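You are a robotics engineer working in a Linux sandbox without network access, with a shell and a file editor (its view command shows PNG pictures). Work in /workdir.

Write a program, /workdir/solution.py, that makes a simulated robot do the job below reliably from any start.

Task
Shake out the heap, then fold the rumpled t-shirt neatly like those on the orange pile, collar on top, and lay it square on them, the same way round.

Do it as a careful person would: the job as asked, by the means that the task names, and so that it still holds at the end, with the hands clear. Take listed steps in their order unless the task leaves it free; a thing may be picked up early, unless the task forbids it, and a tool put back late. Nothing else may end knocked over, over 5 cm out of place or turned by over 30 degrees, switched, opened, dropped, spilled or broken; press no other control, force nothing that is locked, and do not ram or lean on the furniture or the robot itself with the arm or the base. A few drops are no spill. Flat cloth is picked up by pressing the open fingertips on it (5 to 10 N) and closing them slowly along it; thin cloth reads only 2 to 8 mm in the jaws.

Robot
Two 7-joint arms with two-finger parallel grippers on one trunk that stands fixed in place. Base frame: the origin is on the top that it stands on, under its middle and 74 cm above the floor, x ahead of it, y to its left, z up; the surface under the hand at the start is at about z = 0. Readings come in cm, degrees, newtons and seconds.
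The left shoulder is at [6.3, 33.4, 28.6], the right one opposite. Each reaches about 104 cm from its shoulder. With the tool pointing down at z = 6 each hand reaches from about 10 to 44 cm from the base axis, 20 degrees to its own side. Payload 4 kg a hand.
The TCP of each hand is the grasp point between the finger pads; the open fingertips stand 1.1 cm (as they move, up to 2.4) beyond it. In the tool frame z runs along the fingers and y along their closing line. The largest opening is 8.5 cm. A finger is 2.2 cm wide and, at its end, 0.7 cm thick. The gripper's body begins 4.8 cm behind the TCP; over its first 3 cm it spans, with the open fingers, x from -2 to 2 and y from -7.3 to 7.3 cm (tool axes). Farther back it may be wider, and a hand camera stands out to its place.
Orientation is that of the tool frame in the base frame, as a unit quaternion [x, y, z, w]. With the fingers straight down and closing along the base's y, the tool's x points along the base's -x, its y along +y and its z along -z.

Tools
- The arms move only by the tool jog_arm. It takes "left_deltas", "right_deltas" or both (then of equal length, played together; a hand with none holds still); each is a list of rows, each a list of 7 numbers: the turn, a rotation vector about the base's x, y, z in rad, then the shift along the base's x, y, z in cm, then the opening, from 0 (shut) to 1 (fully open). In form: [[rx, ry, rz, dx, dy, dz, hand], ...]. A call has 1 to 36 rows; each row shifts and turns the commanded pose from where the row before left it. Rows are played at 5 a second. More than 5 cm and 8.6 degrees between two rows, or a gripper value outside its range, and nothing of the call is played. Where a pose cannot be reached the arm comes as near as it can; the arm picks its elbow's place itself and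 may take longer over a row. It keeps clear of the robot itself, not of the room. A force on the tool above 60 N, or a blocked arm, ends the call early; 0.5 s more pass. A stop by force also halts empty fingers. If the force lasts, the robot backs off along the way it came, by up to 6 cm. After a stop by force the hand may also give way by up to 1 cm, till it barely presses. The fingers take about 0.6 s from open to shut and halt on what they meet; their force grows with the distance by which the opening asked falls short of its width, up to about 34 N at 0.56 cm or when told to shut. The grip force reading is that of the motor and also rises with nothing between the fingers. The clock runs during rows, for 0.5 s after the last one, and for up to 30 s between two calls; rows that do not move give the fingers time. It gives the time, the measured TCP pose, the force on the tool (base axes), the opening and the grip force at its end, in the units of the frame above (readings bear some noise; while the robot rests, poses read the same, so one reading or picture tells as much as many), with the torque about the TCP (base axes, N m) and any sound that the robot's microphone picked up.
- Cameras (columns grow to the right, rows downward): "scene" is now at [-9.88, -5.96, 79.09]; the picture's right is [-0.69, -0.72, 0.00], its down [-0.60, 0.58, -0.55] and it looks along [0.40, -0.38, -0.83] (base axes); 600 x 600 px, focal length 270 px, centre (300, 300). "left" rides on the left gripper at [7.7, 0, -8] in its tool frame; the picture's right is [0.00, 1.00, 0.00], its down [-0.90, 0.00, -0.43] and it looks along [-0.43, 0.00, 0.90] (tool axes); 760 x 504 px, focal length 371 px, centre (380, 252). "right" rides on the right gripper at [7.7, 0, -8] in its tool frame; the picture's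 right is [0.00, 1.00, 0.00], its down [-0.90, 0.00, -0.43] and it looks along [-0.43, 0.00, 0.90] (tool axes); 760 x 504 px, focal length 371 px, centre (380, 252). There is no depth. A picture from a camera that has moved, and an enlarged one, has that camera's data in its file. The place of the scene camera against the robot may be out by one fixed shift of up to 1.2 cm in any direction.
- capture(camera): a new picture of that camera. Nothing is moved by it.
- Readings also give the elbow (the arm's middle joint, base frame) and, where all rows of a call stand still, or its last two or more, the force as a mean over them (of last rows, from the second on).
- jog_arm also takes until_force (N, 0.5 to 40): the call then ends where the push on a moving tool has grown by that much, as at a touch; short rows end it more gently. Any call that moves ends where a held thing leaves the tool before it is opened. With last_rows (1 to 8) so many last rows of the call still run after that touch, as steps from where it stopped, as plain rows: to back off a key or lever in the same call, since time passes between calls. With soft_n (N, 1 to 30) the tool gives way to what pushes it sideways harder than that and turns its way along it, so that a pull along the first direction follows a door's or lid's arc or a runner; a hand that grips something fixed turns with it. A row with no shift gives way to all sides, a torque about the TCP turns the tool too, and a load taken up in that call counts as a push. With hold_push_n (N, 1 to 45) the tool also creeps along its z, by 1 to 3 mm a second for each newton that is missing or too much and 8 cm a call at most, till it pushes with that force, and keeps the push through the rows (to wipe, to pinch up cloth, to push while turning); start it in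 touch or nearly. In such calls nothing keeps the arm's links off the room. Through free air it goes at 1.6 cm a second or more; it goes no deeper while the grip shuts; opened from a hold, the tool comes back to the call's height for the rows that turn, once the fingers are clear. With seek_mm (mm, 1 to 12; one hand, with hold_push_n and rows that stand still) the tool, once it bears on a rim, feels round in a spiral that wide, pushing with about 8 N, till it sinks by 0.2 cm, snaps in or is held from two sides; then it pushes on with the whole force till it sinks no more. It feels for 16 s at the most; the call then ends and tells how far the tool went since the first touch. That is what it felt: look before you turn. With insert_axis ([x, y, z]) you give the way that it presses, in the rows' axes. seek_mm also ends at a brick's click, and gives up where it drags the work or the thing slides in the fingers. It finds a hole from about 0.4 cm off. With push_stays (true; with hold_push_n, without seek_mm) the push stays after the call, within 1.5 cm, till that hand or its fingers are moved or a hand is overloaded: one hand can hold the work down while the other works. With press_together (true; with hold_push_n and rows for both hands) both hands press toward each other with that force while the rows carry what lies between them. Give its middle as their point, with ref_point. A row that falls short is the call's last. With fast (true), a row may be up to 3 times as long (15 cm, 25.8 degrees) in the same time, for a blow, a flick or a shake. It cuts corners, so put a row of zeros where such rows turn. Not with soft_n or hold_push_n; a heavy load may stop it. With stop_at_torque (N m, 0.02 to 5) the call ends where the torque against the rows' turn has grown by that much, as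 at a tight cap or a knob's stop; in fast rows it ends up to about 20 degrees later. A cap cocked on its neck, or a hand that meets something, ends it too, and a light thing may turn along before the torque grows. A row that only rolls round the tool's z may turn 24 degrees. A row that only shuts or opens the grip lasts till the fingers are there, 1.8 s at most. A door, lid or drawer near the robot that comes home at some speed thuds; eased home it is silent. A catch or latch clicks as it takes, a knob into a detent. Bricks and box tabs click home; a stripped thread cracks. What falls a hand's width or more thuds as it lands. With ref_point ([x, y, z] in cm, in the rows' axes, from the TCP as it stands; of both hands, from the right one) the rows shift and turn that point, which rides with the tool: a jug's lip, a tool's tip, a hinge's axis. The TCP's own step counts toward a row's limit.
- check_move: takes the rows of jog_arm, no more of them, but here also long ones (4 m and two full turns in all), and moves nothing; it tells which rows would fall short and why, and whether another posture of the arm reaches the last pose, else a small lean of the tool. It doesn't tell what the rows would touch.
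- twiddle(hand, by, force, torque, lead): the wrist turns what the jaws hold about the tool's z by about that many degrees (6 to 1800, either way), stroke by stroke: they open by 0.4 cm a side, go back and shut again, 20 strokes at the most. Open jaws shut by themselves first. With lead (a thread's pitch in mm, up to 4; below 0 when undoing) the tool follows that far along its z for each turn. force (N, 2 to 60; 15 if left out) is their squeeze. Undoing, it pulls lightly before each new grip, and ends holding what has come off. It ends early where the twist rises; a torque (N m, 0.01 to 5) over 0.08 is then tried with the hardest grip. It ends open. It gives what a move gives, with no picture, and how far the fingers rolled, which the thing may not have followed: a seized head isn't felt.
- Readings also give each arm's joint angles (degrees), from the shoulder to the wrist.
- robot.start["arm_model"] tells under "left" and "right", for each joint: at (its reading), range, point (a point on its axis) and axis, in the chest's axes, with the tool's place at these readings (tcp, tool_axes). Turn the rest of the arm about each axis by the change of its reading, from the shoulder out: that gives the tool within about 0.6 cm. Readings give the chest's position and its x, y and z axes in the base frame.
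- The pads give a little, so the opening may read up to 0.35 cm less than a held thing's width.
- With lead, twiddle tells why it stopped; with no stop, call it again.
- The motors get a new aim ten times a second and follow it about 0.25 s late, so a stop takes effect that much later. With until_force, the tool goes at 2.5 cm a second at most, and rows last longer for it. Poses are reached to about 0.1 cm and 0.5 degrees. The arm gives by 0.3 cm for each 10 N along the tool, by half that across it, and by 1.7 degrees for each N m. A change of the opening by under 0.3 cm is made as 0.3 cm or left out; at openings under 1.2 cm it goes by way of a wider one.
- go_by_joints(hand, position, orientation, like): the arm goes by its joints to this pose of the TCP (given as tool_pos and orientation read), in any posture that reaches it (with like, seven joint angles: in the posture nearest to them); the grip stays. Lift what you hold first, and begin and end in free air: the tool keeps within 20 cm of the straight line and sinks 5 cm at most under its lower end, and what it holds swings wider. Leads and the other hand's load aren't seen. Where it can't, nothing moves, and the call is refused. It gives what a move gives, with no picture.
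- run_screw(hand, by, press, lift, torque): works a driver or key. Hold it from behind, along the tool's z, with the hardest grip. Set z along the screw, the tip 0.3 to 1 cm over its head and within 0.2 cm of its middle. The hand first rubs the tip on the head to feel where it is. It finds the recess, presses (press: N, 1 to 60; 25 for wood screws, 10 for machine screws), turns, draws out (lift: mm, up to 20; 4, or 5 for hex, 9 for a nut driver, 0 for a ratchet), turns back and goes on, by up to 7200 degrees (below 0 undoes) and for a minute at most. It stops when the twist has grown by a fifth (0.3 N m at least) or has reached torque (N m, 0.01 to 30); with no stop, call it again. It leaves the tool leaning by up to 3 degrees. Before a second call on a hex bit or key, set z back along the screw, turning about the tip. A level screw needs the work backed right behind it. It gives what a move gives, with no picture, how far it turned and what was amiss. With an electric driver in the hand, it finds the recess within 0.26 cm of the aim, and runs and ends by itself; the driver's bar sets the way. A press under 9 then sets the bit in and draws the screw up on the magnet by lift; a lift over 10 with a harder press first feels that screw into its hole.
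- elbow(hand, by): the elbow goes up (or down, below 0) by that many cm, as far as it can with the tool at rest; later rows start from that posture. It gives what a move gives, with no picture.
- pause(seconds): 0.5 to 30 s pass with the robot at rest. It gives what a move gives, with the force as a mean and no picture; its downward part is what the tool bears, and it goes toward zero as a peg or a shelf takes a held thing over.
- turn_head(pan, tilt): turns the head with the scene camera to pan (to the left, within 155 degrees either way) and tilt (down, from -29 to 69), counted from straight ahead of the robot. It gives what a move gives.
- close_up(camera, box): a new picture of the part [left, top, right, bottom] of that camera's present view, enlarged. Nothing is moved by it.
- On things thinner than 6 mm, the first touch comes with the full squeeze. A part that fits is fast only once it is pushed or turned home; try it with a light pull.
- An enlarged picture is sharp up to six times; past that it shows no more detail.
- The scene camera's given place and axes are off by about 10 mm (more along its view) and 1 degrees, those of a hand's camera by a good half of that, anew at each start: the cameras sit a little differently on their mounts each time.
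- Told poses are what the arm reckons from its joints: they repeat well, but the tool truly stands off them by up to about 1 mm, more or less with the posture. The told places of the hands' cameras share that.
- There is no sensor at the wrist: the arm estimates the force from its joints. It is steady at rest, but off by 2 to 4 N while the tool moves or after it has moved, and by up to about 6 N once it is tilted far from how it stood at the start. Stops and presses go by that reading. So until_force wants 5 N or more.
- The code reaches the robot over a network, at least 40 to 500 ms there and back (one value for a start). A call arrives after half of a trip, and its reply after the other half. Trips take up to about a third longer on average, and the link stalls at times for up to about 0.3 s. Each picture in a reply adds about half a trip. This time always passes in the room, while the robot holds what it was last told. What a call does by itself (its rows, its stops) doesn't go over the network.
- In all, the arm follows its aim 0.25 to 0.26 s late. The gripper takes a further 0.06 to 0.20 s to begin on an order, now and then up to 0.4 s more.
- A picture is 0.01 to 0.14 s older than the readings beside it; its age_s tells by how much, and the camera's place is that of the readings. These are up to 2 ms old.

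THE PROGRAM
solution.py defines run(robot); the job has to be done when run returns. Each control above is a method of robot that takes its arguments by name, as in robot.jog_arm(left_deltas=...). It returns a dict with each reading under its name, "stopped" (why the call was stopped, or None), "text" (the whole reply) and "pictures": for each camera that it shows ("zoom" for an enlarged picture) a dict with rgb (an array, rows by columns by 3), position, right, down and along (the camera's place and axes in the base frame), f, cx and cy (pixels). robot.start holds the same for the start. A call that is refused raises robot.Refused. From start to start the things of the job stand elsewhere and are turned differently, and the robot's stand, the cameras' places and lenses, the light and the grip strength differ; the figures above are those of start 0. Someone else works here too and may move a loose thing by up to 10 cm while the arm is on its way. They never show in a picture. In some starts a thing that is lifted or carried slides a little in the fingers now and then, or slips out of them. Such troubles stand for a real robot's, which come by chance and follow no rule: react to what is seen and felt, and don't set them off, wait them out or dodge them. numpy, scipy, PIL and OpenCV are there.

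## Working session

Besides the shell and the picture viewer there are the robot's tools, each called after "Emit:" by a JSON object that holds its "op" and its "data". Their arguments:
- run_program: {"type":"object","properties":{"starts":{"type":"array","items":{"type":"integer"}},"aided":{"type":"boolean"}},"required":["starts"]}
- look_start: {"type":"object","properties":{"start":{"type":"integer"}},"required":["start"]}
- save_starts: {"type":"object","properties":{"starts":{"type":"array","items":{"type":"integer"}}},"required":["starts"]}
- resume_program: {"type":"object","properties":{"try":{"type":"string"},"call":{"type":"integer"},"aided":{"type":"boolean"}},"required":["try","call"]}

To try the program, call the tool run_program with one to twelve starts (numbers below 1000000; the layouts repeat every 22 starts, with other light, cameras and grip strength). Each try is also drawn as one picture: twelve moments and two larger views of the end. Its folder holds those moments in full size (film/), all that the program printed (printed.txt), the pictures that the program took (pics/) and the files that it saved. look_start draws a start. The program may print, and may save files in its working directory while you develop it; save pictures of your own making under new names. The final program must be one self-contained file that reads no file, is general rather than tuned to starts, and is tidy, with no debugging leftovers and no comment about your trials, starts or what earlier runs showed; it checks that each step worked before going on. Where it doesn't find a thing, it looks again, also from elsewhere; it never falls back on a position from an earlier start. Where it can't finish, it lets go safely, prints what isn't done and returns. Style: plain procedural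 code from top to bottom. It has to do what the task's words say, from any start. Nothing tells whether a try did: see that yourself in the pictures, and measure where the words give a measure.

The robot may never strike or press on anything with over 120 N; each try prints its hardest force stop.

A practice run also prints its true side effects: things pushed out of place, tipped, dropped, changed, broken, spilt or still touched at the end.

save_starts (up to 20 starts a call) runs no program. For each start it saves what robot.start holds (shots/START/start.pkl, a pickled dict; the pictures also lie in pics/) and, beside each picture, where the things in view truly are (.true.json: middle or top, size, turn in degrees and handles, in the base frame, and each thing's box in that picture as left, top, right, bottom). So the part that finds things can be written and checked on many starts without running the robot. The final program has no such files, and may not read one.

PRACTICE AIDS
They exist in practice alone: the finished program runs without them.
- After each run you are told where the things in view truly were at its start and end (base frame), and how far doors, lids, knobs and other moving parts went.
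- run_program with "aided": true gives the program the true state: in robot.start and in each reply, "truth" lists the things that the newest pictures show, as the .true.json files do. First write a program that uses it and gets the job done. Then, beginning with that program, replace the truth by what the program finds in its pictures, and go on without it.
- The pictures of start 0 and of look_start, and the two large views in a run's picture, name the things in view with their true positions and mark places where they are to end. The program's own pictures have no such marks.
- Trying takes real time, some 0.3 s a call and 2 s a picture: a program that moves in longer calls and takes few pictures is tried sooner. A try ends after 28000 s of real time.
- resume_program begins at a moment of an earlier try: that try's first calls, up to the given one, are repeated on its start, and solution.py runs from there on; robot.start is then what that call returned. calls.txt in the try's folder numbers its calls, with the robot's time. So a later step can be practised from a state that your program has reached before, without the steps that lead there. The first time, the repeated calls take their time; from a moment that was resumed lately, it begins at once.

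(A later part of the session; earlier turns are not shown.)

View /workdir/view/m.png

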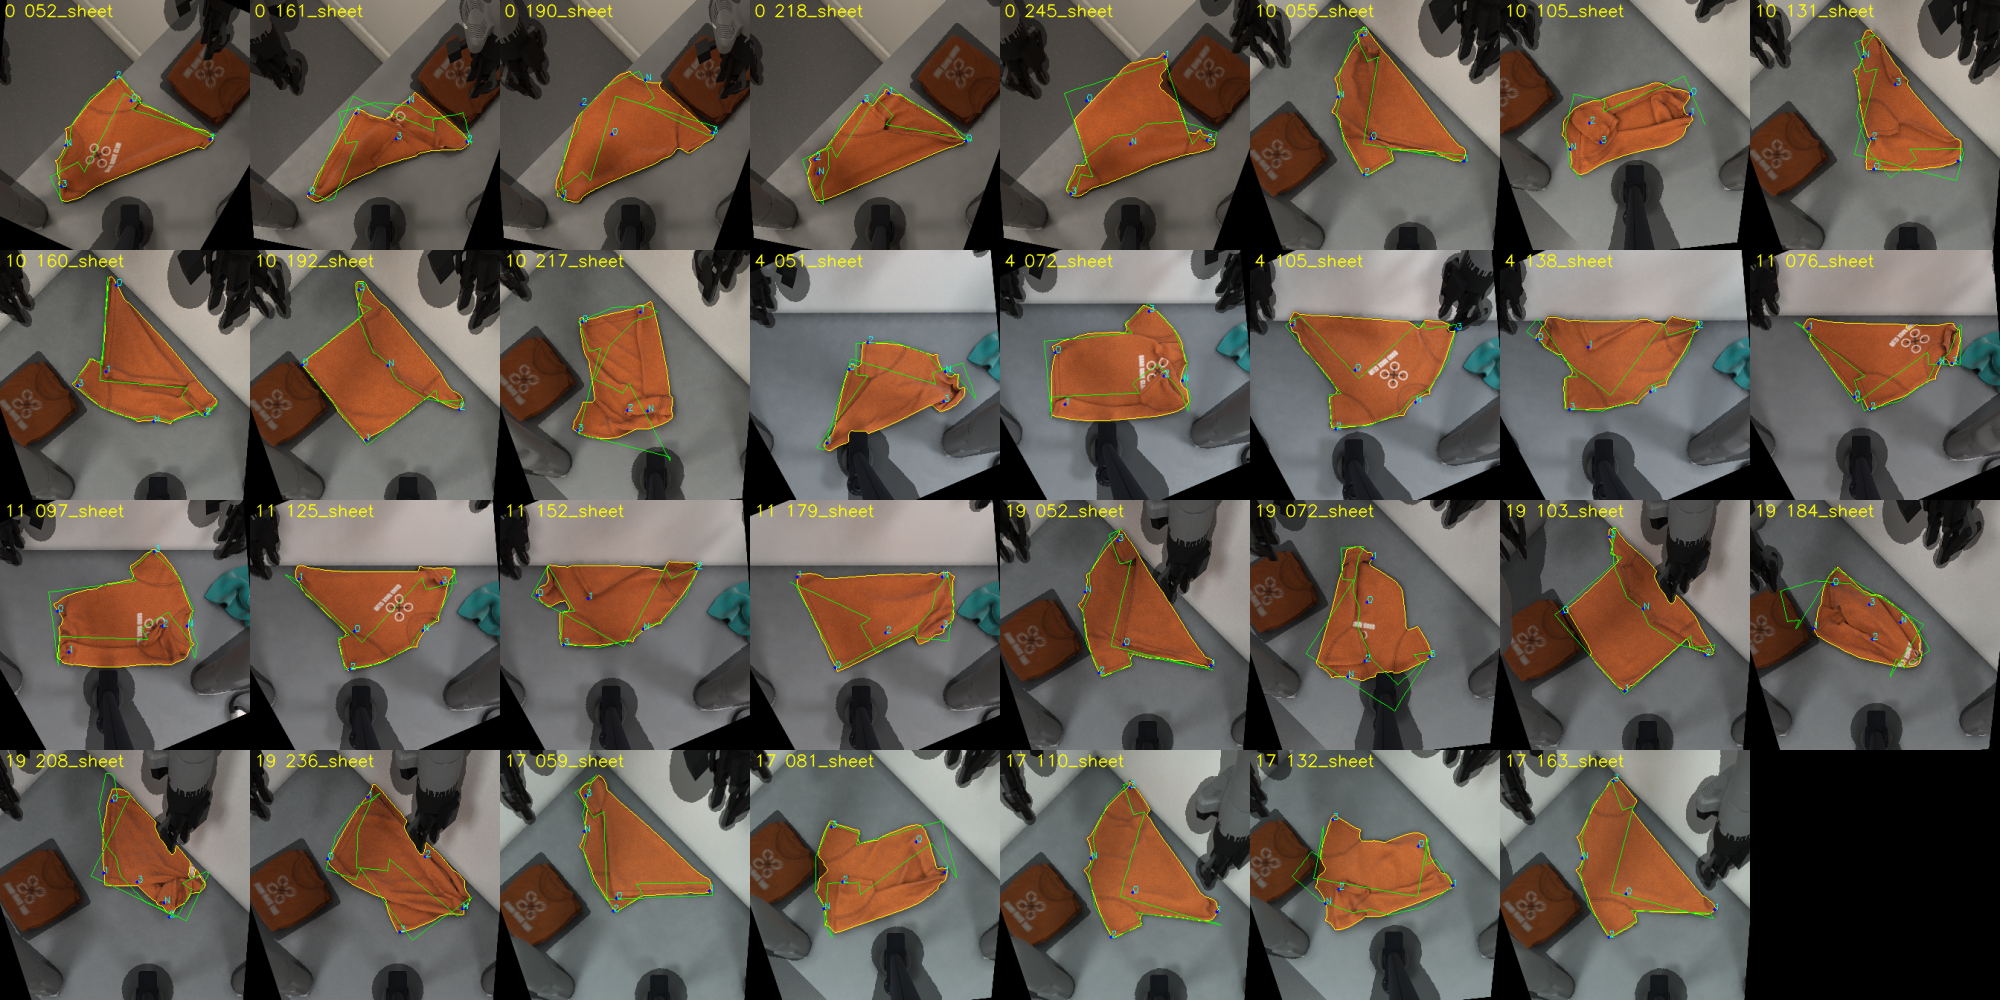

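```bash
cd /workdir; L(){ awk -v a=$2 -v b=$3 '/^\[[0-9]/{n=substr($1,2)+0} n>=a && n<=b' runs/020_start$1/log.txt | grep -v "  own" | sed 's/wall=[0-9/]*//; s/  */ /g; s/\[ /[/g' | cut -c1-${4:-250}; echo; }; L 14 82 85 330; L 12 210 215 330; L 21 136 138 330; L 10 84 88
```

```text
[82 jog_arm14 t=217.0 ] L[42.1 13.1 2.6] y-42 l-1,-1 w0.2 F[2.1 1.6 5.3] R[19.6 30.5 2.8] y-57 l-12,16 w0.6 F[2.7 2.6 8.1] 
PINCH [0.6, 0.2]
[83 jog_arm11 t=220.6 ] L[46. 14.8 30.7] y-42 l-0,-55 w0.2 F[2.1 -0.5 -2.8] R[23. 28.9 25.4] y-57 l-11,17 w0.52 F[-1.4 0.2 -3.7] 
 ELBOW left off by 20 [-53.0, 40.5, -69.1, 103.8, -21.1, 52.7, 46.7]
[84 jog_arm19 t=225.7 ] L[34.2 3. 56.6] y95 l-0,-55 w0.2 F[0.9 -1.3 -2.6] R[37.5 -31.8 47.7] y80 l0,20 w0.48 F[-0.7 -0.4 -3.1] stopped in row 19 (right hand): the arm was blocked (upper arm on something outside); the commanded pose is now the measured one ['the right upper arm leant on something, up to 76 N', 'hardest press of b
FAILED a hand was held up with the shirt in it ['hang_by_side', 'take_side', 'carry', 'follow']
[85 jog_arm5 t=227.7 ] R[37.5 -32.3 54.9] y76 l-2,19 w3.48 F[1.1 -1. -3.6] ['the right upper arm leant on something, up to 42 N', 'hardest press of base, trunk or arm so far: 74 N']
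 ELBOW right off by 11 [-62.8, 18.9, -78.3, 55.0, -0.4, 117.4, 61.6]
trail frame [32.8 -28.2 110. ]

[210 jog_arm14 t=524.9 ] L[9.6 11.4 2.8] y-19 l-18,7 w0.47 F[0.5 -3. 7.2] R[30.8 -14.6 2.7] y131 l8,-7 w0.51 F[-2.7 -2.2 9.4] 
PINCH [0.47, 0.51]
[211 jog_arm7 t=527.2 ] L[9.8 11.6 27.4] y-19 l-19,7 w0.43 F[1.4 -0.4 1.9] R[31. -14.3 32.4] y131 l7,-7 w0.51 F[0. -0.8 -0.2] 
[212 jog_arm11 t=531.3 ] L[46.6 18.5 47.8] y-79 l7,7 w0.43 F[-0.4 -0.4 1.7] R[34.3 -13.5 57.2] y71 l20,0 w0.47 F[-0.2 1. -0.6] 
 stretch 35.6 1.0
[213 jog_arm1 t=532.3 ] L[47. 19.6 47.5] y-79 l7,8 w0.43 F[0.1 -2.8 1.5] R[33.8 -14.7 57.5] y71 l20,-0 w0.47 F[0.8 2. -0.1] 
 stretch 38.1 2.5
[214 jog_arm1 t=533.6 ] L[47.4 20.7 47.1] y-79 l7,7 w0.43 F[-0.2 1. 0.8] R[33.4 -15.6 57.8] y71 l20,-0 w0.0 F[0.6 -0.3 0.6] stopped in row 1 (right hand): the force on the tool passed its limit at 60 N (the readings are from after the stop); the commanded pose is now the measured one 
FAILED the shirt slipped from the fingers ['hang_by_side', 'stretch', 'follow']
[215 jog_arm5 t=536.7 ] R[32.3 -15.6 62.8] y72 l19,0 w3.47 F[1. 0.7 0.5] ['right hand out of reach, approached as far as the arm can: row 5 (row 5: joint 6 at its end (1 is at the shoulder); short by 2.5 cm and 0.0 degrees)']
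trail frame [53.4 18. 230. ]

[136 jog_arm2 t=389.3 ] L[30.1 24. 3.2] y35 l-8,-11 w3.51 F[-1.7 1.2 0.4] R[15.7 20. 3.3] y-40 l-15,8 w3.55 F[1.7 -3. 0. ] 
[137 jog_arm14 t=393.2 ] L[30.9 22.6 2.8] y34 l-8,-11 w0.51 F[-4.5 4.2 7. ] R[14.8 19.1 2.9] y-40 l-15,8 w0.65 F[6.9 1.9 6.6] 
PINCH [0.51, 0.65]
[138 jog_arm22 t=394.8 ] L[31.4 19.3 8.3] y35 l-11,-28 w0.32 F[-1.2 0.5 -1.9] R[14.5 15.5 7.7] y-40 l-0,-20 w0.15 F[1.1 -3.2 -0.4] stopped in row 3 (right hand): the held thing left the tool; the commanded pose is now the measured one 
 ELBOW left off by 15 [42.7, 26.8, 34.0, 130.8, -39.8, 40.3, -12.0]
FAILED a hand was held up with the shirt in it ['fold_in_half', 'fold_over', 'follow']

[84 go_by_joints0 t=213.5 ] L[29.6 27.6 10.3] y14 l-9,-7 w3.48 F[-2. 0.3 2.1] R[13.5 21. 10.3] y149 l-33,16 w3.48 F[1. 0.1 -1.6] 
 reset right [43.8 50.9 -31.7 89.4 -18. 45.4 96.9] -> [62.2 46.1 -0. 90.2 -46.3 55.9 118. ]
[85 go_by_joints0 t=215.7 ] L[29.6 27.5 10.3] y14 l-9,-7 w3.48 F[-2. 0.4 2.4] R[13.5 21. 10.2] y149 l-33,16 w3.48 F[2.1 -0.2 -1.6] 
[86 jog_arm3 t=217.8 ] L[26.7 24.7 3.2] y14 l-9,-7 w3.48 F[0.5 0.6 3.1] R[13.5 20.8 3.2] y149 l-33,16 w3.48 F[0.4 0.7 -1.4] 
[87 jog_arm14 t=221.3 ] L[27. 22.9 2.8] y14 l-8,-7 w0.0 F[1. 3.2 7. ] R[12.3 19.9 2.9] y149 l-33,16 w0.21 F[3. 3.3 8.4] 
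PINCH [0.0, 0.21]
[88 close_up {'camera': 'scene', 'box': [177, 249, 325, 397]}]
```

```bash
cd /workdir; grep -h "out of reach" runs/020_start*/log.txt | wc -l; for s in 4 11 0 8 14 1 3 17 19 10 12 21; do grep -h "out of reach" runs/020_start$s/log.txt | sed "s/wall=[0-9/]*//; s/  */ /g; s/\[ /[/g; s/ F\[[^]]*\]//g; s/out of reach, approached as far as the arm can//; s/^/$s /" | cut -c1-260; done
```

```text
17
4 [77 elbow0 t=218.0 ] L[35.5 27.7 22. ] y-90 l-0,0 w3.47 R[46.4 -11.3 2.6] y-46 l26,-30 w3.09 ['right hand : row 1']
4 [81 jog_arm4 t=227.5 ] R[33.8 20. 56. ] y-46 l30,30 w0.2 ['right hand : row 1 (row 1: the arm would meet the other arm; short by 5.2 cm and 0.0 degrees)']
4 [131 elbow0 t=361.3 ] L[26.4 16.6 20.5] y47 l19,10 w0.37 R[35. -32.1 20.5] y48 l14,28 w0.2 ['left hand : row 1']
4 [133 elbow0 t=364.1 ] L[37.9 16.7 12.5] y50 l25,11 w0.37 R[41.3 -32.5 12.5] y47 l24,29 w0.2 ['left hand : row 1']
11 [29 elbow0 t=97.8 ] L[26.7 45.2 42. ] y30 l0,0 w3.56 R[35.4 41.7 10.4] y18 l28,8 w3.56 ['right hand : row 1']
11 [30 jog_arm3 t=98.9 ] R[33.3 43.3 7.5] y19 l28,8 w3.56 ['right hand : row 2 (row 2: joint 4 at its end (1 is at the shoulder); short by 2.1 cm and 0.0 degrees)']
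11 [40 jog_arm3 t=124.2 ] R[31.7 42.6 8.2] y14 l29,6 w3.48 ['right hand : row 2 (row 2: joint 4 at its end (1 is at the shoulder); short by 3.1 cm and 0.0 degrees)']
11 [48 jog_arm3 t=149.1 ] R[30.7 43.1 7.5] y15 l29,6 w3.48 ['right hand : row 2 (row 2: joint 4 at its end (1 is at the shoulder); short by 2.1 cm and 0.0 degrees)']
11 [104 jog_arm4 t=299.9 ] R[32.5 21.7 57.5] y51 l16,39 w0.24 ['right hand : row 1 (row 1: the arm would meet the other arm; short by 6.1 cm and 0.0 degrees)']
8 [189 elbow0 t=443.8 ] L[28.5 -14.6 2.8] y6 l-0,1 w0.64 R[45.4 -39.9 22. ] y-91 l0,-0 w3.52 ['left hand : row 1']
3 [215 elbow0 t=530.0 ] L[37.9 -21.4 55.5] y-177 l50,-69 w0.21 R[6.9 -8.1 51.9] y-9 l-10,17 w0.4 ['left hand : row 1']
19 [121 elbow0 t=322.1 ] L[57.5 -1.3 7.9] y-154 l39,-16 w0.43 R[27.7 -16.4 17. ] y26 l0,0 w0.29 ['left hand : row 1']
10 [263 elbow0 t=616.0 ] L[46. 30.6 31.9] y52 l0,0 w0.72 R[35.9 17. 32. ] y52 l-0,20 w0.55 ['right hand : row 1']
10 [265 elbow0 t=618.6 ] L[47.2 36. 31.9] y40 l0,-0 w0.72 R[34.8 24.8 32. ] y40 l0,20 w0.55 ['right hand : row 1']
10 [268 elbow0 t=621.9 ] L[47.2 36. 31.9] y40 l-0,-0 w0.72 R[34.7 24.8 32. ] y40 l-0,20 w0.55 ['right hand : row 1']
12 [175 jog_arm14 t=429.4 ] L[42.9 -14.4 54. ] y-192 l50,-69 w0.23 R[11.8 -11.2 51. ] y-23 l-7,7 w0.39 ["left hand : row 13 (row 13: the arm can't take that pose from this posture; short by 2.7 cm and 7.0 degrees)"]
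12 [215 jog_arm5 t=536.7 ] R[32.3 -15.6 62.8] y72 l19,0 w3.47 ['right hand : row 5 (row 5: joint 6 at its end (1 is at the shoulder); short by 2.5 cm and 0.0 degrees)']
```

```bash
cd /workdir; wc -l src/*.py; cat src/10_basics.py src/20_camera.py src/30_arms.py
```

```text
    71 src/10_basics.py
   115 src/20_camera.py
   290 src/30_arms.py
   272 src/40_moves.py
   131 src/50_looking.py
   254 src/60_table.py
   133 src/70_grips.py
   222 src/75_shirt.py
   207 src/80_opening.py
   294 src/85_folding.py
    87 src/99_run.py
  2076 total
import cv2
import numpy as np
from functools import cache as remembered
from itertools import islice, product
from scipy.ndimage import distance_transform_edt, map_coordinates
from scipy.optimize import least_squares
from scipy.spatial.transform import Rotation
from scipy.stats import theilslopes
from types import SimpleNamespace

HANDS = ("left", "right")
OTHER = {"left": "right", "right": "left"}
SIGNS = {"left": 1, "right": -1}
UP = np.array([0.0, 0.0, 1.0])

# What the program knows so far: the robot, its last reading, the room, the pile and the cameras' mounts.
known = SimpleNamespace()


class Failed(Exception):
    """A step did not work."""


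class Missed(Failed):
    """The fingers did not get hold of the cloth, which lies about as before."""


class Untidy(Failed):
    """The shirt does not lie as the next step needs it."""


def unit(degrees):
    a = np.radians(degrees)
    return np.stack([np.cos(a), np.sin(a)], -1)


def angle(v):
    v = np.asarray(v)
    return np.degrees(np.arctan2(v[..., 1], v[..., 0]))


def wrap(degrees):
    return (degrees + 180) % 360 - 180


def length(v):
    return np.linalg.norm(v, axis=-1)


def normed(v):
    return v / np.maximum(length(v), 1e-9)[..., None]


def at(xy, z):
    """Points of the table's plan, raised to the height z."""
    xy = np.asarray(xy, float)[..., :2]
    return np.concatenate([xy, np.broadcast_to(z, xy.shape[:-1])[..., None]], -1)


def placed(points, frames):
    """Points given in a frame's own axes, in the base frame; a frame is [x, y, heading of its x axis]."""
    points, frames = np.asarray(points, float), np.asarray(frames, float)[..., None, :]
    xy = frames[..., :2] + points[..., :1] * unit(frames[..., 2]) + points[..., 1:2] * unit(frames[..., 2] + 90)
    return xy if points.shape[-1] == 2 else at(xy, points[..., 2])


def within(xy, frame):
    """Points of the base frame in the axes of the frame."""
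    return (np.asarray(xy)[..., :2] - frame[:2]) @ unit(frame[2] + np.array([0, 90])).T


# ---------------------------------------------------------------- cameras and the room

TABLE_WIDTH = 70.0


def corrected(pic, mount):
    """The picture with its camera shifted (cm) and turned (degrees) along the camera's own axes."""
    told = np.array([pic["right"], pic["down"], pic["along"]], float)
    right, down, along = Rotation.from_rotvec(np.radians(mount[3:])).as_matrix() @ told
    return dict(pic, position=pic["position"] + mount[:3] @ told, right=right, down=down, along=along)


def project(pic, points):
    d = np.asarray(points, float) - pic["position"]
    depth = np.maximum(d @ pic["along"], 1e-3)
    return np.stack([pic["cx"] - 0.5 + pic["f"] * (d @ pic["right"]) / depth,
                     pic["cy"] - 0.5 + pic["f"] * (d @ pic["down"]) / depth], -1)


def ray(pic, pixels):
    pixels = np.asarray(pixels, float) + 0.5
    return (pic["along"] + (pixels[..., :1] - pic["cx"]) / pic["f"] * pic["right"]
            + (pixels[..., 1:] - pic["cy"]) / pic["f"] * pic["down"])


def sample(image, pixels, outside=0):
    pixels = np.clip(pixels, -1e4, 1e4).astype(np.float32)
    return cv2.remap(image, pixels[..., 0], pixels[..., 1], cv2.INTER_LINEAR, borderValue=outside)


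def redness(rgb):
    """About 0 on grey things and 0.4 or more on orange cloth, whatever the light."""
    rgb = cv2.GaussianBlur(rgb.astype(np.float32), (0, 0), 0.8)
    return (rgb[..., 0] - rgb[..., 2]) / (rgb[..., 0] + rgb[..., 2] + 12)


def grey_brightness(pic):
    """Log brightness of the picture; NaN on and near cloth and the robot."""
    light = cv2.GaussianBlur(pic["rgb"].astype(np.float32).mean(2), (0, 0), 0.8)
    hidden = (redness(pic["rgb"]) > 0.25) | pic["robot"]
    hidden = cv2.dilate(hidden.astype(np.uint8), np.ones((7, 7))) > 0
    return np.where(hidden, np.nan, np.log(light + 5)).astype(np.float32)


def find_corner(pics):
    """The heading of the back wall and the distances of the back and end walls, roughly."""
    grid = np.stack(np.meshgrid(*[np.arange(-110, 110, 0.5)] * 2), -1)
    votes = []
    for pic in pics:
        plan = sample(grey_brightness(pic), project(pic, at(grid, 0)), np.nan)
        dy, dx = np.gradient(cv2.GaussianBlur(plan, (0, 0), 1.0), 0.5)
        edge = np.hypot(dx, dy) > 0.03
        votes.append(np.c_[grid[edge], angle(np.c_[dx[edge], dy[edge]]), np.minimum(np.hypot(dx, dy)[edge], 0.15)])
    votes = np.vstack(votes)
    distances = np.arange(15, 110, 0.5)

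    def strongest_line(votes, heading):
        v = votes[abs(wrap(votes[:, 2] - heading)) < 6]
        weight = np.histogram(v[:, :2] @ unit(heading), distances, weights=v[:, 3])[0]
        weight = np.convolve(weight, [1, 2, 3, 3, 3, 2, 1], "same")
        return weight.max(), distances[weight.argmax()]

    corners = []
    for heading in range(360):
        weight, back = strongest_line(votes, heading)
        on_table = abs(back - votes[:, :2] @ unit(heading) - TABLE_WIDTH / 2) < TABLE_WIDTH / 2 - 4
        end_weight, end = strongest_line(votes[on_table], heading + 90)
        corners.append((weight * end_weight, heading, back, end))
    return np.array(max(corners)[1:])


def wall_foot(room, wall, along, beyond=0.0):
    """Points where the table meets the back (0) or end (1) wall, so far from their corner."""
    normal, side = unit(room[0] + 90 * wall), unit(room[0] + 90 - 90 * wall)
    xy = (room[1 + wall] + np.asarray(beyond))[..., None] * normal + (room[2 - wall] - along)[..., None] * side
    return at(xy, 0)


def edge_pixels(pic, light, room, wall, reach):
    """Pixels within reach (cm) of a wall's foot at which the dark table gives way to the light wall."""
    along = np.arange(2.0, (130, 62)[wall], 1.0)
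    beyond = np.arange(-reach - 1, reach + 1, 0.05)
    pixels = project(pic, wall_foot(room, wall, along[:, None], beyond[None]))
    rise = np.gradient(cv2.GaussianBlur(sample(light, pixels, np.nan), (0, 0), 2.5, sigmaY=0.01), 0.05, axis=1)
    rise = np.nan_to_num(rise, nan=-1)[:, 16:-16]
    best = rise.argmax(1)
    rows = np.flatnonzero((rise.max(1) > 0.2) & (best > 0) & (best < rise.shape[1] - 1))
    return pixels[rows, best[rows] + 16]


def calibrate(shots, room):
    """Fit the walls and the three cameras' mounts so that all pictures agree on the walls' feet."""
    cameras = ("scene",) + HANDS
    spread = np.array([[0.9] * 3 + [0.7] * 3, [0.4] * 3 + [0.4] * 3, [0.4] * 3 + [0.4] * 3])
    lights = [grey_brightness(pic) for _, pic in shots]
    x = np.r_[room, np.zeros(18)]

    def views(x):
        return [corrected(pic, x[3:].reshape(3, 6)[cameras.index(name)]) for name, pic in shots]

    def misfit(x, edges):
        pics, out = views(x), [x[3:] / spread.ravel()]
        for shot, wall, pixels in edges:
            ends = wall_foot(x, wall, np.array([0.0, 50.0])) - pics[shot]["position"]
            off = normed(ray(pics[shot], pixels)) @ normed(np.cross(*ends)) / 0.004
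            out.append(off / np.sqrt(1 + (off / 2) ** 2))
        return np.concatenate(out)

    for reach in (5, 2.5, 1.2):
        edges = [(i, wall, edge_pixels(pic, lights[i], x, wall, reach))
                 for i, pic in enumerate(views(x)) for wall in (0, 1)]
        x = least_squares(misfit, x, args=([e for e in edges if len(e[2]) > 6],), max_nfev=25).x
    return x[:3], dict(zip(cameras, x[3:].reshape(3, 6)))


# ---------------------------------------------------------------- the arms' geometry
# A pose is [x, y, z, yaw, lean x, lean y, opening]: yaw is the heading of the hand's camera side, the lean is
# how far (degrees) and which way the fingers point off straight down, and the opening is in cm.

UPPER_ARM, FOREARM, HAND = 42.1, 31.4, 31.0
FULL_OPENING, PINCH_OPENING = 8.5, 3.5
JOINT_MARGIN = 2.0  # degrees kept from each joint's limits
# Balls (x, y, z, radius) in the tool's frame that cover the hand; the first four open with the fingers.
HAND_BALLS = np.array([[0, 0.3, 1.0, 1.2], [0, -0.3, 1.0, 1.2], [0, 1.5, -2.5, 1.7], [0, -1.5, -2.5, 1.7],
                       [0, 5.2, -7, 2.0], [0, -5.2, -7, 2.0], [0, 0, -9, 4.0], [8.3, 0, -9.2, 3.0],
                       [5, 2.7, -15.5, 2.6], [5, -2.7, -15.5, 2.6], [0, 0, -15, 4.5], [0, 0, -23, 5.2],
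                       [0, 0, -HAND, 7.0]])
RADII = np.r_[HAND_BALLS[:, 3], 6.0, 6.0, 7.5, 6.5, 6.5, 6.5]
ELBOW_DRIFT = np.r_[np.zeros(len(HAND_BALLS)), 1.0, 2.0, 3.0, 1.0]  # more room for an elbow that is not known
LEANS = np.vstack([[0, 0]] + [tilt * unit(np.arange(0, 360, 360 / n)) for tilt, n in
                              ((10, 8), (20, 12), (30, 16), (42, 16), (55, 16), (70, 20), (85, 20))])


def changed(pose, shift=(0, 0, 0), opening=None):
    """The pose, shifted and with another opening."""
    pose = np.array(pose, float)
    pose[..., :3] += shift
    if opening is not None:
        pose[..., 6] = opening
    return pose


def tool_turn(poses):
    poses = np.atleast_2d(poses)
    zero = np.zeros(len(poses))
    return (Rotation.from_rotvec(np.radians(np.c_[poses[:, 5], -poses[:, 4], zero]))
            * Rotation.from_rotvec(np.radians(np.c_[zero, zero, poses[:, 3]])) * Rotation.from_quat([1, 0, 0, 0]))


def poses_of(places, turns, opening):
    """Poses for the TCP's places and the tool's turns."""
    fingers = turns.apply(UP).reshape(-1, 3)
    lean = normed(fingers[:, :2]) * np.degrees(np.arccos(np.clip(-fingers[:, 2:], -1, 1)))
    upright = Rotation.from_rotvec(np.radians(np.c_[-lean[:, 1], lean[:, 0], 0 * lean[:, 0]])) * turns
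    return np.c_[np.reshape(places, (-1, 3)), angle(upright.apply([1, 0, 0])), lean, np.full(len(lean), opening)]


def chain(hand, joints):
    """For rows of joint angles: a point on each joint's axis, the axes, and the tool's place and turn."""
    model, joints = known.model[hand], np.atleast_2d(joints)
    turn, shift, points, axes = np.eye(3)[None], known.chest[None], [], []
    for point, axis, change in zip(model["point"], model["axis"], np.radians(joints - model["at"]).T):
        step = Rotation.from_rotvec(change[:, None] * normed(axis)).as_matrix()
        place = turn @ point + shift
        turn = turn @ step
        shift = place - turn @ point
        points.append(turn @ point + shift)
        axes.append(turn @ axis)
    return np.stack(points, 1), np.stack(axes, 1), turn @ model["tcp"] + shift, turn @ model["tool_axes"].T


def joint_room(hand, joints):
    low, high = known.model[hand]["range"].T
    return np.minimum(joints - low, high - joints)


def stepped(hand, joints, pose, free=1.0):
    """The joint angles after the smallest move of the free joints toward the pose, which is how the arm moves."""
    points, axes, tcp, turn = chain(hand, joints)
    slopes = np.concatenate([np.cross(axes, tcp[:, None] - points), 30 * axes], 2).transpose(0, 2, 1)
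    error = np.c_[pose[:3] - tcp, 30 * (tool_turn(pose) * Rotation.from_matrix(turn).inv()).as_rotvec()]
    cutoff = np.full(len(joints), 0.001)
    for _ in range(3):
        step = np.degrees(np.linalg.pinv(slopes * free, cutoff) @ error[..., None])[..., 0]
        after = joints + step / np.maximum(abs(step).max(1, keepdims=True) / 25, 1)
        if joint_room(hand, after).min() > -1e-6:
            break
        free = free * (joint_room(hand, after) > 0)[:, None]
        cutoff[joint_room(hand, after).min(1) < -1e-6] = 0.015
    return np.clip(after, *known.model[hand]["range"].T)


def postures(hand, pose):
    """Joint angles that reach the pose with the elbow straight up, and swung a little to either side."""
    heading = angle(arm_shape(hand, pose)[0][0, len(HAND_BALLS) - 1] - known.shoulder[hand])
    ways = np.sign(known.model[hand]["axis"][:, 2])
    joints = np.array([[heading * ways[0], 25, twist, 85, 0, 75, (pose[3] - heading) * ways[6]]
                       for twist in (0, -20, 20, -40, 40)])
    for _ in range(14):
        joints = stepped(hand, joints, pose, np.arange(7) != 2)
    return joints[length(chain(hand, joints)[2] - pose[:3]) < 0.5]


def arm_shape(hand, poses, joints=None):
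    """The balls that cover the arm at each pose, and the room (about cm) that its joints have left.

    Without joint angles, the elbow is taken to point straight up.
    """
    poses = np.atleast_2d(poses)
    axes, shoulder = tool_turn(poses).as_matrix(), known.shoulder[hand]
    local = np.tile(HAND_BALLS[:, :3], (len(poses), 1, 1))
    local[:, :4, 1] += np.sign(HAND_BALLS[:4, 1]) * poses[:, 6:] / 2
    balls = poses[:, None, :3] + local @ axes.transpose(0, 2, 1)
    wrist = balls[:, -1]
    if joints is None:
        span, out = length(wrist - shoulder), normed(wrist - shoulder)
        cos = np.clip((UPPER_ARM ** 2 + span ** 2 - FOREARM ** 2) / (2 * UPPER_ARM * span), -1, 1)[:, None]
        elbow = shoulder + UPPER_ARM * (cos * out + np.sqrt(1 - cos ** 2) * normed(UP - out[:, 2:] * out))
        forearm, heading = normed(wrist - elbow), angle(out)
        bend = np.degrees(np.arccos(np.clip((forearm * axes[:, :, 2]).sum(1), -1, 1)))
        hinge, level = np.cross(forearm, axes[:, :, 2]), at(unit(heading + 90), 0)
        hinge = hinge * np.sign((hinge * level).sum(1, keepdims=True) + 0.1) + 0.2 * level
        roll = angle(np.c_[-(hinge * axes[:, :, 1]).sum(1), (hinge * axes[:, :, 0]).sum(1)])
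        roll = poses[:, 3] - heading + wrap(roll - poses[:, 3] + heading)
        forward = ((elbow - shoulder)[:, :2] * unit(heading)).sum(1)
        room = np.minimum.reduce([72.5 - span, span - 25, (114 - bend) / 3, 0.7 + bend / 9, (166 - abs(roll)) / 5,
                                  length(wrist[:, :2] - shoulder[:2]) - 12, (135 - abs(heading)) / 5,
                                  (forward + 22) / 6])
    else:
        points, _, tcp, turn = chain(hand, joints)
        short = length(tcp - poses[:, :3]) + 10 * length((turn - axes).reshape(-1, 9))
        elbow, room = points[:, 3], np.atleast_2d(joint_room(hand, joints)).min(1) / 4 + 1.7
        room = room - 2 * np.maximum(short - 0.5, 0) * (room < 2.5)
    links = [wrist + (elbow - wrist) * k for k in (1 / 3, 2 / 3, 1)]
    links += [elbow + (shoulder - elbow) * k for k in (1 / 3, 2 / 3, 1)]
    return np.concatenate([balls, np.stack(links, 1)], 1), room


def present_shape(hand):
    return arm_shape(hand, known.pose[hand], np.array(known.reading[hand + "_joint angles"]))[0]


def wall_distances(xy):
    """How far points are from the back wall and from the end wall."""
    xy = np.asarray(xy)[..., :2]
    return known.room[1] - xy @ unit(known.room[0]), known.room[2] - xy @ unit(known.room[0] + 90)


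def gaps(balls, radii, others, other_radii):
    d = balls[..., :, None, :] - others[..., None, :, :]
    return (np.sqrt(np.einsum("...i,...i", d, d)) - radii[:, None] - other_radii).min((-1, -2))


def pile_distance(xy):
    beyond = abs(within(xy, known.pile)) - known.pile_size / 2
    return length(np.maximum(beyond, 0)) + np.minimum(beyond.max(-1), 0)


def room_clearance(balls, drift=0.0):
    """The least room (cm) between an arm's balls and the walls, the table and the pile."""
    moving, radii, n = balls[:, :-2], RADII[:-2], len(HAND_BALLS)
    rooms = [np.minimum(*wall_distances(moving)) - radii - drift, (moving[..., 2] - radii)[:, 4:] - 1]
    if known.pile is not None:
        rooms.append(np.maximum(pile_distance(moving[:, 2:n]), moving[:, 2:n, 2] - known.pile_top) - radii[2:n] + 1.5)
    return np.hstack(rooms).min(1)


def clearance(hand, poses, other_balls=None, joints=None):
    """The least room (about cm) that each pose leaves: to joint limits, the room, the trunk and both arms."""
    balls, play_left = arm_shape(hand, poses, joints)
    moving, radii, n = balls[:, :-2], RADII[:-2], len(HAND_BALLS)
    trunk = np.hypot(np.maximum(abs(moving[..., 0] + 2) - 4, 0), moving[..., 1]) - 5 - radii
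    rooms = [play_left, room_clearance(balls, ELBOW_DRIFT if joints is None else 0), trunk.min(1),
             gaps(balls[:, :n], RADII[:n], balls[:, -2:], RADII[-2:])]
    for shoulder in known.shoulder.values():
        above = np.maximum(moving[:, :n, 2] - shoulder[2], 0)
        rooms.append((np.hypot(length(moving[:, :n, :2] - shoulder[:2]), above) - 5 - radii[:n]).min(1))
    if other_balls is not None:
        rooms.append(gaps(balls[:, 4:-1], RADII[4:-1], other_balls[..., 4:, :], RADII[4:]) - 1)
    return np.minimum.reduce(rooms)


def between(poses, count):
    """The path through the poses with so many steps to each leg."""
    poses = np.asarray(poses, float)
    part = np.arange(1, count + 1)[:, None] / count
    steps = poses[..., :-1, None, :] + part * np.diff(poses, axis=-2)[..., None, :]
    return steps.reshape(*poses.shape[:-2], -1, poses.shape[-1])


def other_shape(hand, paths):
    """The balls of the other arm: along its path if it has one, else where it is."""
    return arm_shape(OTHER[hand], paths[OTHER[hand]])[0] if OTHER[hand] in paths else present_shape(OTHER[hand])


def path_clearance(paths):
    """The least room along the hands' paths (of equal length); a hand without one stays where it is."""
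    dense = {h: between(paths[h], 4) for h in paths}
    return min(clearance(h, dense[h], other_shape(h, dense)).min() for h in paths)


def strain(room):
    return np.maximum(3.5 - room, 0) ** 2 + 40 * np.maximum(1 - room, 0)


def opened(poses, outward):
    """The poses with the fingers open, the inner one where the shut fingertips were."""
    poses = np.atleast_2d(poses)
    _, across, along = tool_turn(poses).as_matrix().transpose(2, 0, 1)
    sweep = across * np.sign(across[:, :2] @ unit(outward))[:, None] * PINCH_OPENING / 2
    return changed(poses, sweep + along * (finger_length(0) - finger_length(PINCH_OPENING)), PINCH_OPENING)


def best_leans(hand, points, yaws, outward, others):
    """For the best of the yaws: (cost, poses) with the shut fingertips at the points, leaning only as needed.

    With an outward heading the path starts with a pinch, which needs both fingertips level.
    """
    best = (np.inf, None)
    for yaw, extra in sorted(yaws, key=lambda option: option[1]):
        if extra > best[0]:
            break
        first = known.pose[hand][None, 4:6] if outward is None else np.arange(-40, 41, 10)[:, None] * unit(yaw[0])
        total, before, came, stages = np.zeros(len(first)), first, [], []
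        for i, point in enumerate(points):
            leans = np.vstack([first, LEANS[length(LEANS) < 45 + 1.5 * point[2]]]) if i else first
            poses = np.c_[np.tile([*point, yaw[i]], (len(leans), 1)), leans, np.zeros(len(leans))]
            poses[:, :3] = hand_point(poses)
            room = clearance(hand, poses if i or outward is None else opened(poses, outward),
                             None if others is None else others[i % len(others)])
            change = length(leans[:, None] - before[None])
            ways = total + 0.12 * change + 0.002 * change ** 2
            came.append(ways.argmin(1))
            total, before = ways.min(1) + strain(room) + (0.02 if i else 0.08) * length(leans), leans
            stages.append(poses)
            if total.min() + extra > best[0]:
                break
        else:
            picks = [int(total.argmin())]
            for step in came[:0:-1]:
                picks.insert(0, step[picks[0]])
            best = total.min() + extra, np.array([stage[k] for stage, k in zip(stages, picks)])
    return best


def finger_length(opening):
    """How far the fingertips stand beyond the TCP."""
    return np.minimum(np.sqrt(5.71 ** 2 - (np.asarray(opening) / 2 - 0.49) ** 2) - 3.2, 2.45)


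def hand_point(tip_poses):
    """Where the TCP is when the fingertips are at the pose's point; leaning tips stand on their lower edge."""
    tip_poses = np.atleast_2d(tip_poses)
    axes = tool_turn(tip_poses).as_matrix()
    return (tip_poses[:, :3] - finger_length(tip_poses[:, 6:]) * axes[:, :, 2]
            + 0.9 * abs(axes[:, 2, :1]) * UP)


def yaw_choices(hand, point, closing, slack):
    """(yaw, cost) for each way to have the fingers close within slack degrees of a heading."""
    heading = angle(point[:2] - known.shoulder[hand][:2])
    yaws = []
    for off in np.arange(-slack, slack + 1, 15 if slack < 60 else 30):
        for side in (90, -90):
            yaw = heading + wrap(closing + off + side - heading)
            if abs(yaw - heading) < 165:
                yaws.append((yaw, 0.005 * off ** 2 * (slack < 90) + 0.015 * abs(yaw - heading)))
    return yaws


def brushing_cost(left, right):
    """The cost of cloth, hanging between these points of the two hands, coming near the trunk or a shoulder."""
    left, right = left[..., None, :2], right[..., None, :2]
    posts = np.array([known.chest, *known.shoulder.values()])[:, :2] - left
    part = np.clip((posts * (right - left)).sum(-1) / (length(right - left) ** 2 + 1), 0, 1)
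    return np.maximum(12 - length(posts - part[..., None] * (right - left)), 0).max((-1, -2)) ** 2


def plan_strokes(points, outward=None, slack=15, turn=0.0):
    """(cost, poses) for one or both hands' fingertips to run through their points together.

    The hands turn by about turn (in all, or up to each point). With outward, the heading from the cloth to its
    edge, the first points are pinches; without, the hands go on from where they are.
    """
    paths, costs = {}, {}
    for hand in (list(points) * 2)[:2 * len(points) - 1]:
        other, part = OTHER[hand], np.linspace(0, 1, len(points[hand]))
        turns = turn * part if np.isscalar(turn) else np.asarray(turn)
        in_the_way = other in paths or (other not in points and not known.pose[other][6])
        if outward is None:
            yaws = [(known.pose[hand][3] + turns + off * part, 0.06 * abs(off))
                    for off in range(-slack, slack + 1, 30 if slack > 15 else 15)]
        else:
            yaws = [(yaw + turns, cost) for yaw, cost in yaw_choices(hand, points[hand][0], outward, slack)]
        costs[hand], paths[hand] = best_leans(hand, np.asarray(points[hand], float), yaws, outward,
                                              other_shape(hand, paths) if in_the_way else None)
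    held = [between(path, 3) for path in paths.values()]
    brushing = brushing_cost(held[0], held[-1])
    if len(paths) == 1 and not in_the_way:
        room = clearance(hand, between(paths[hand], 4)).min()
    else:
        room = path_clearance(paths)
    return sum(costs.values()) + strain(room + 1) + brushing, paths
```

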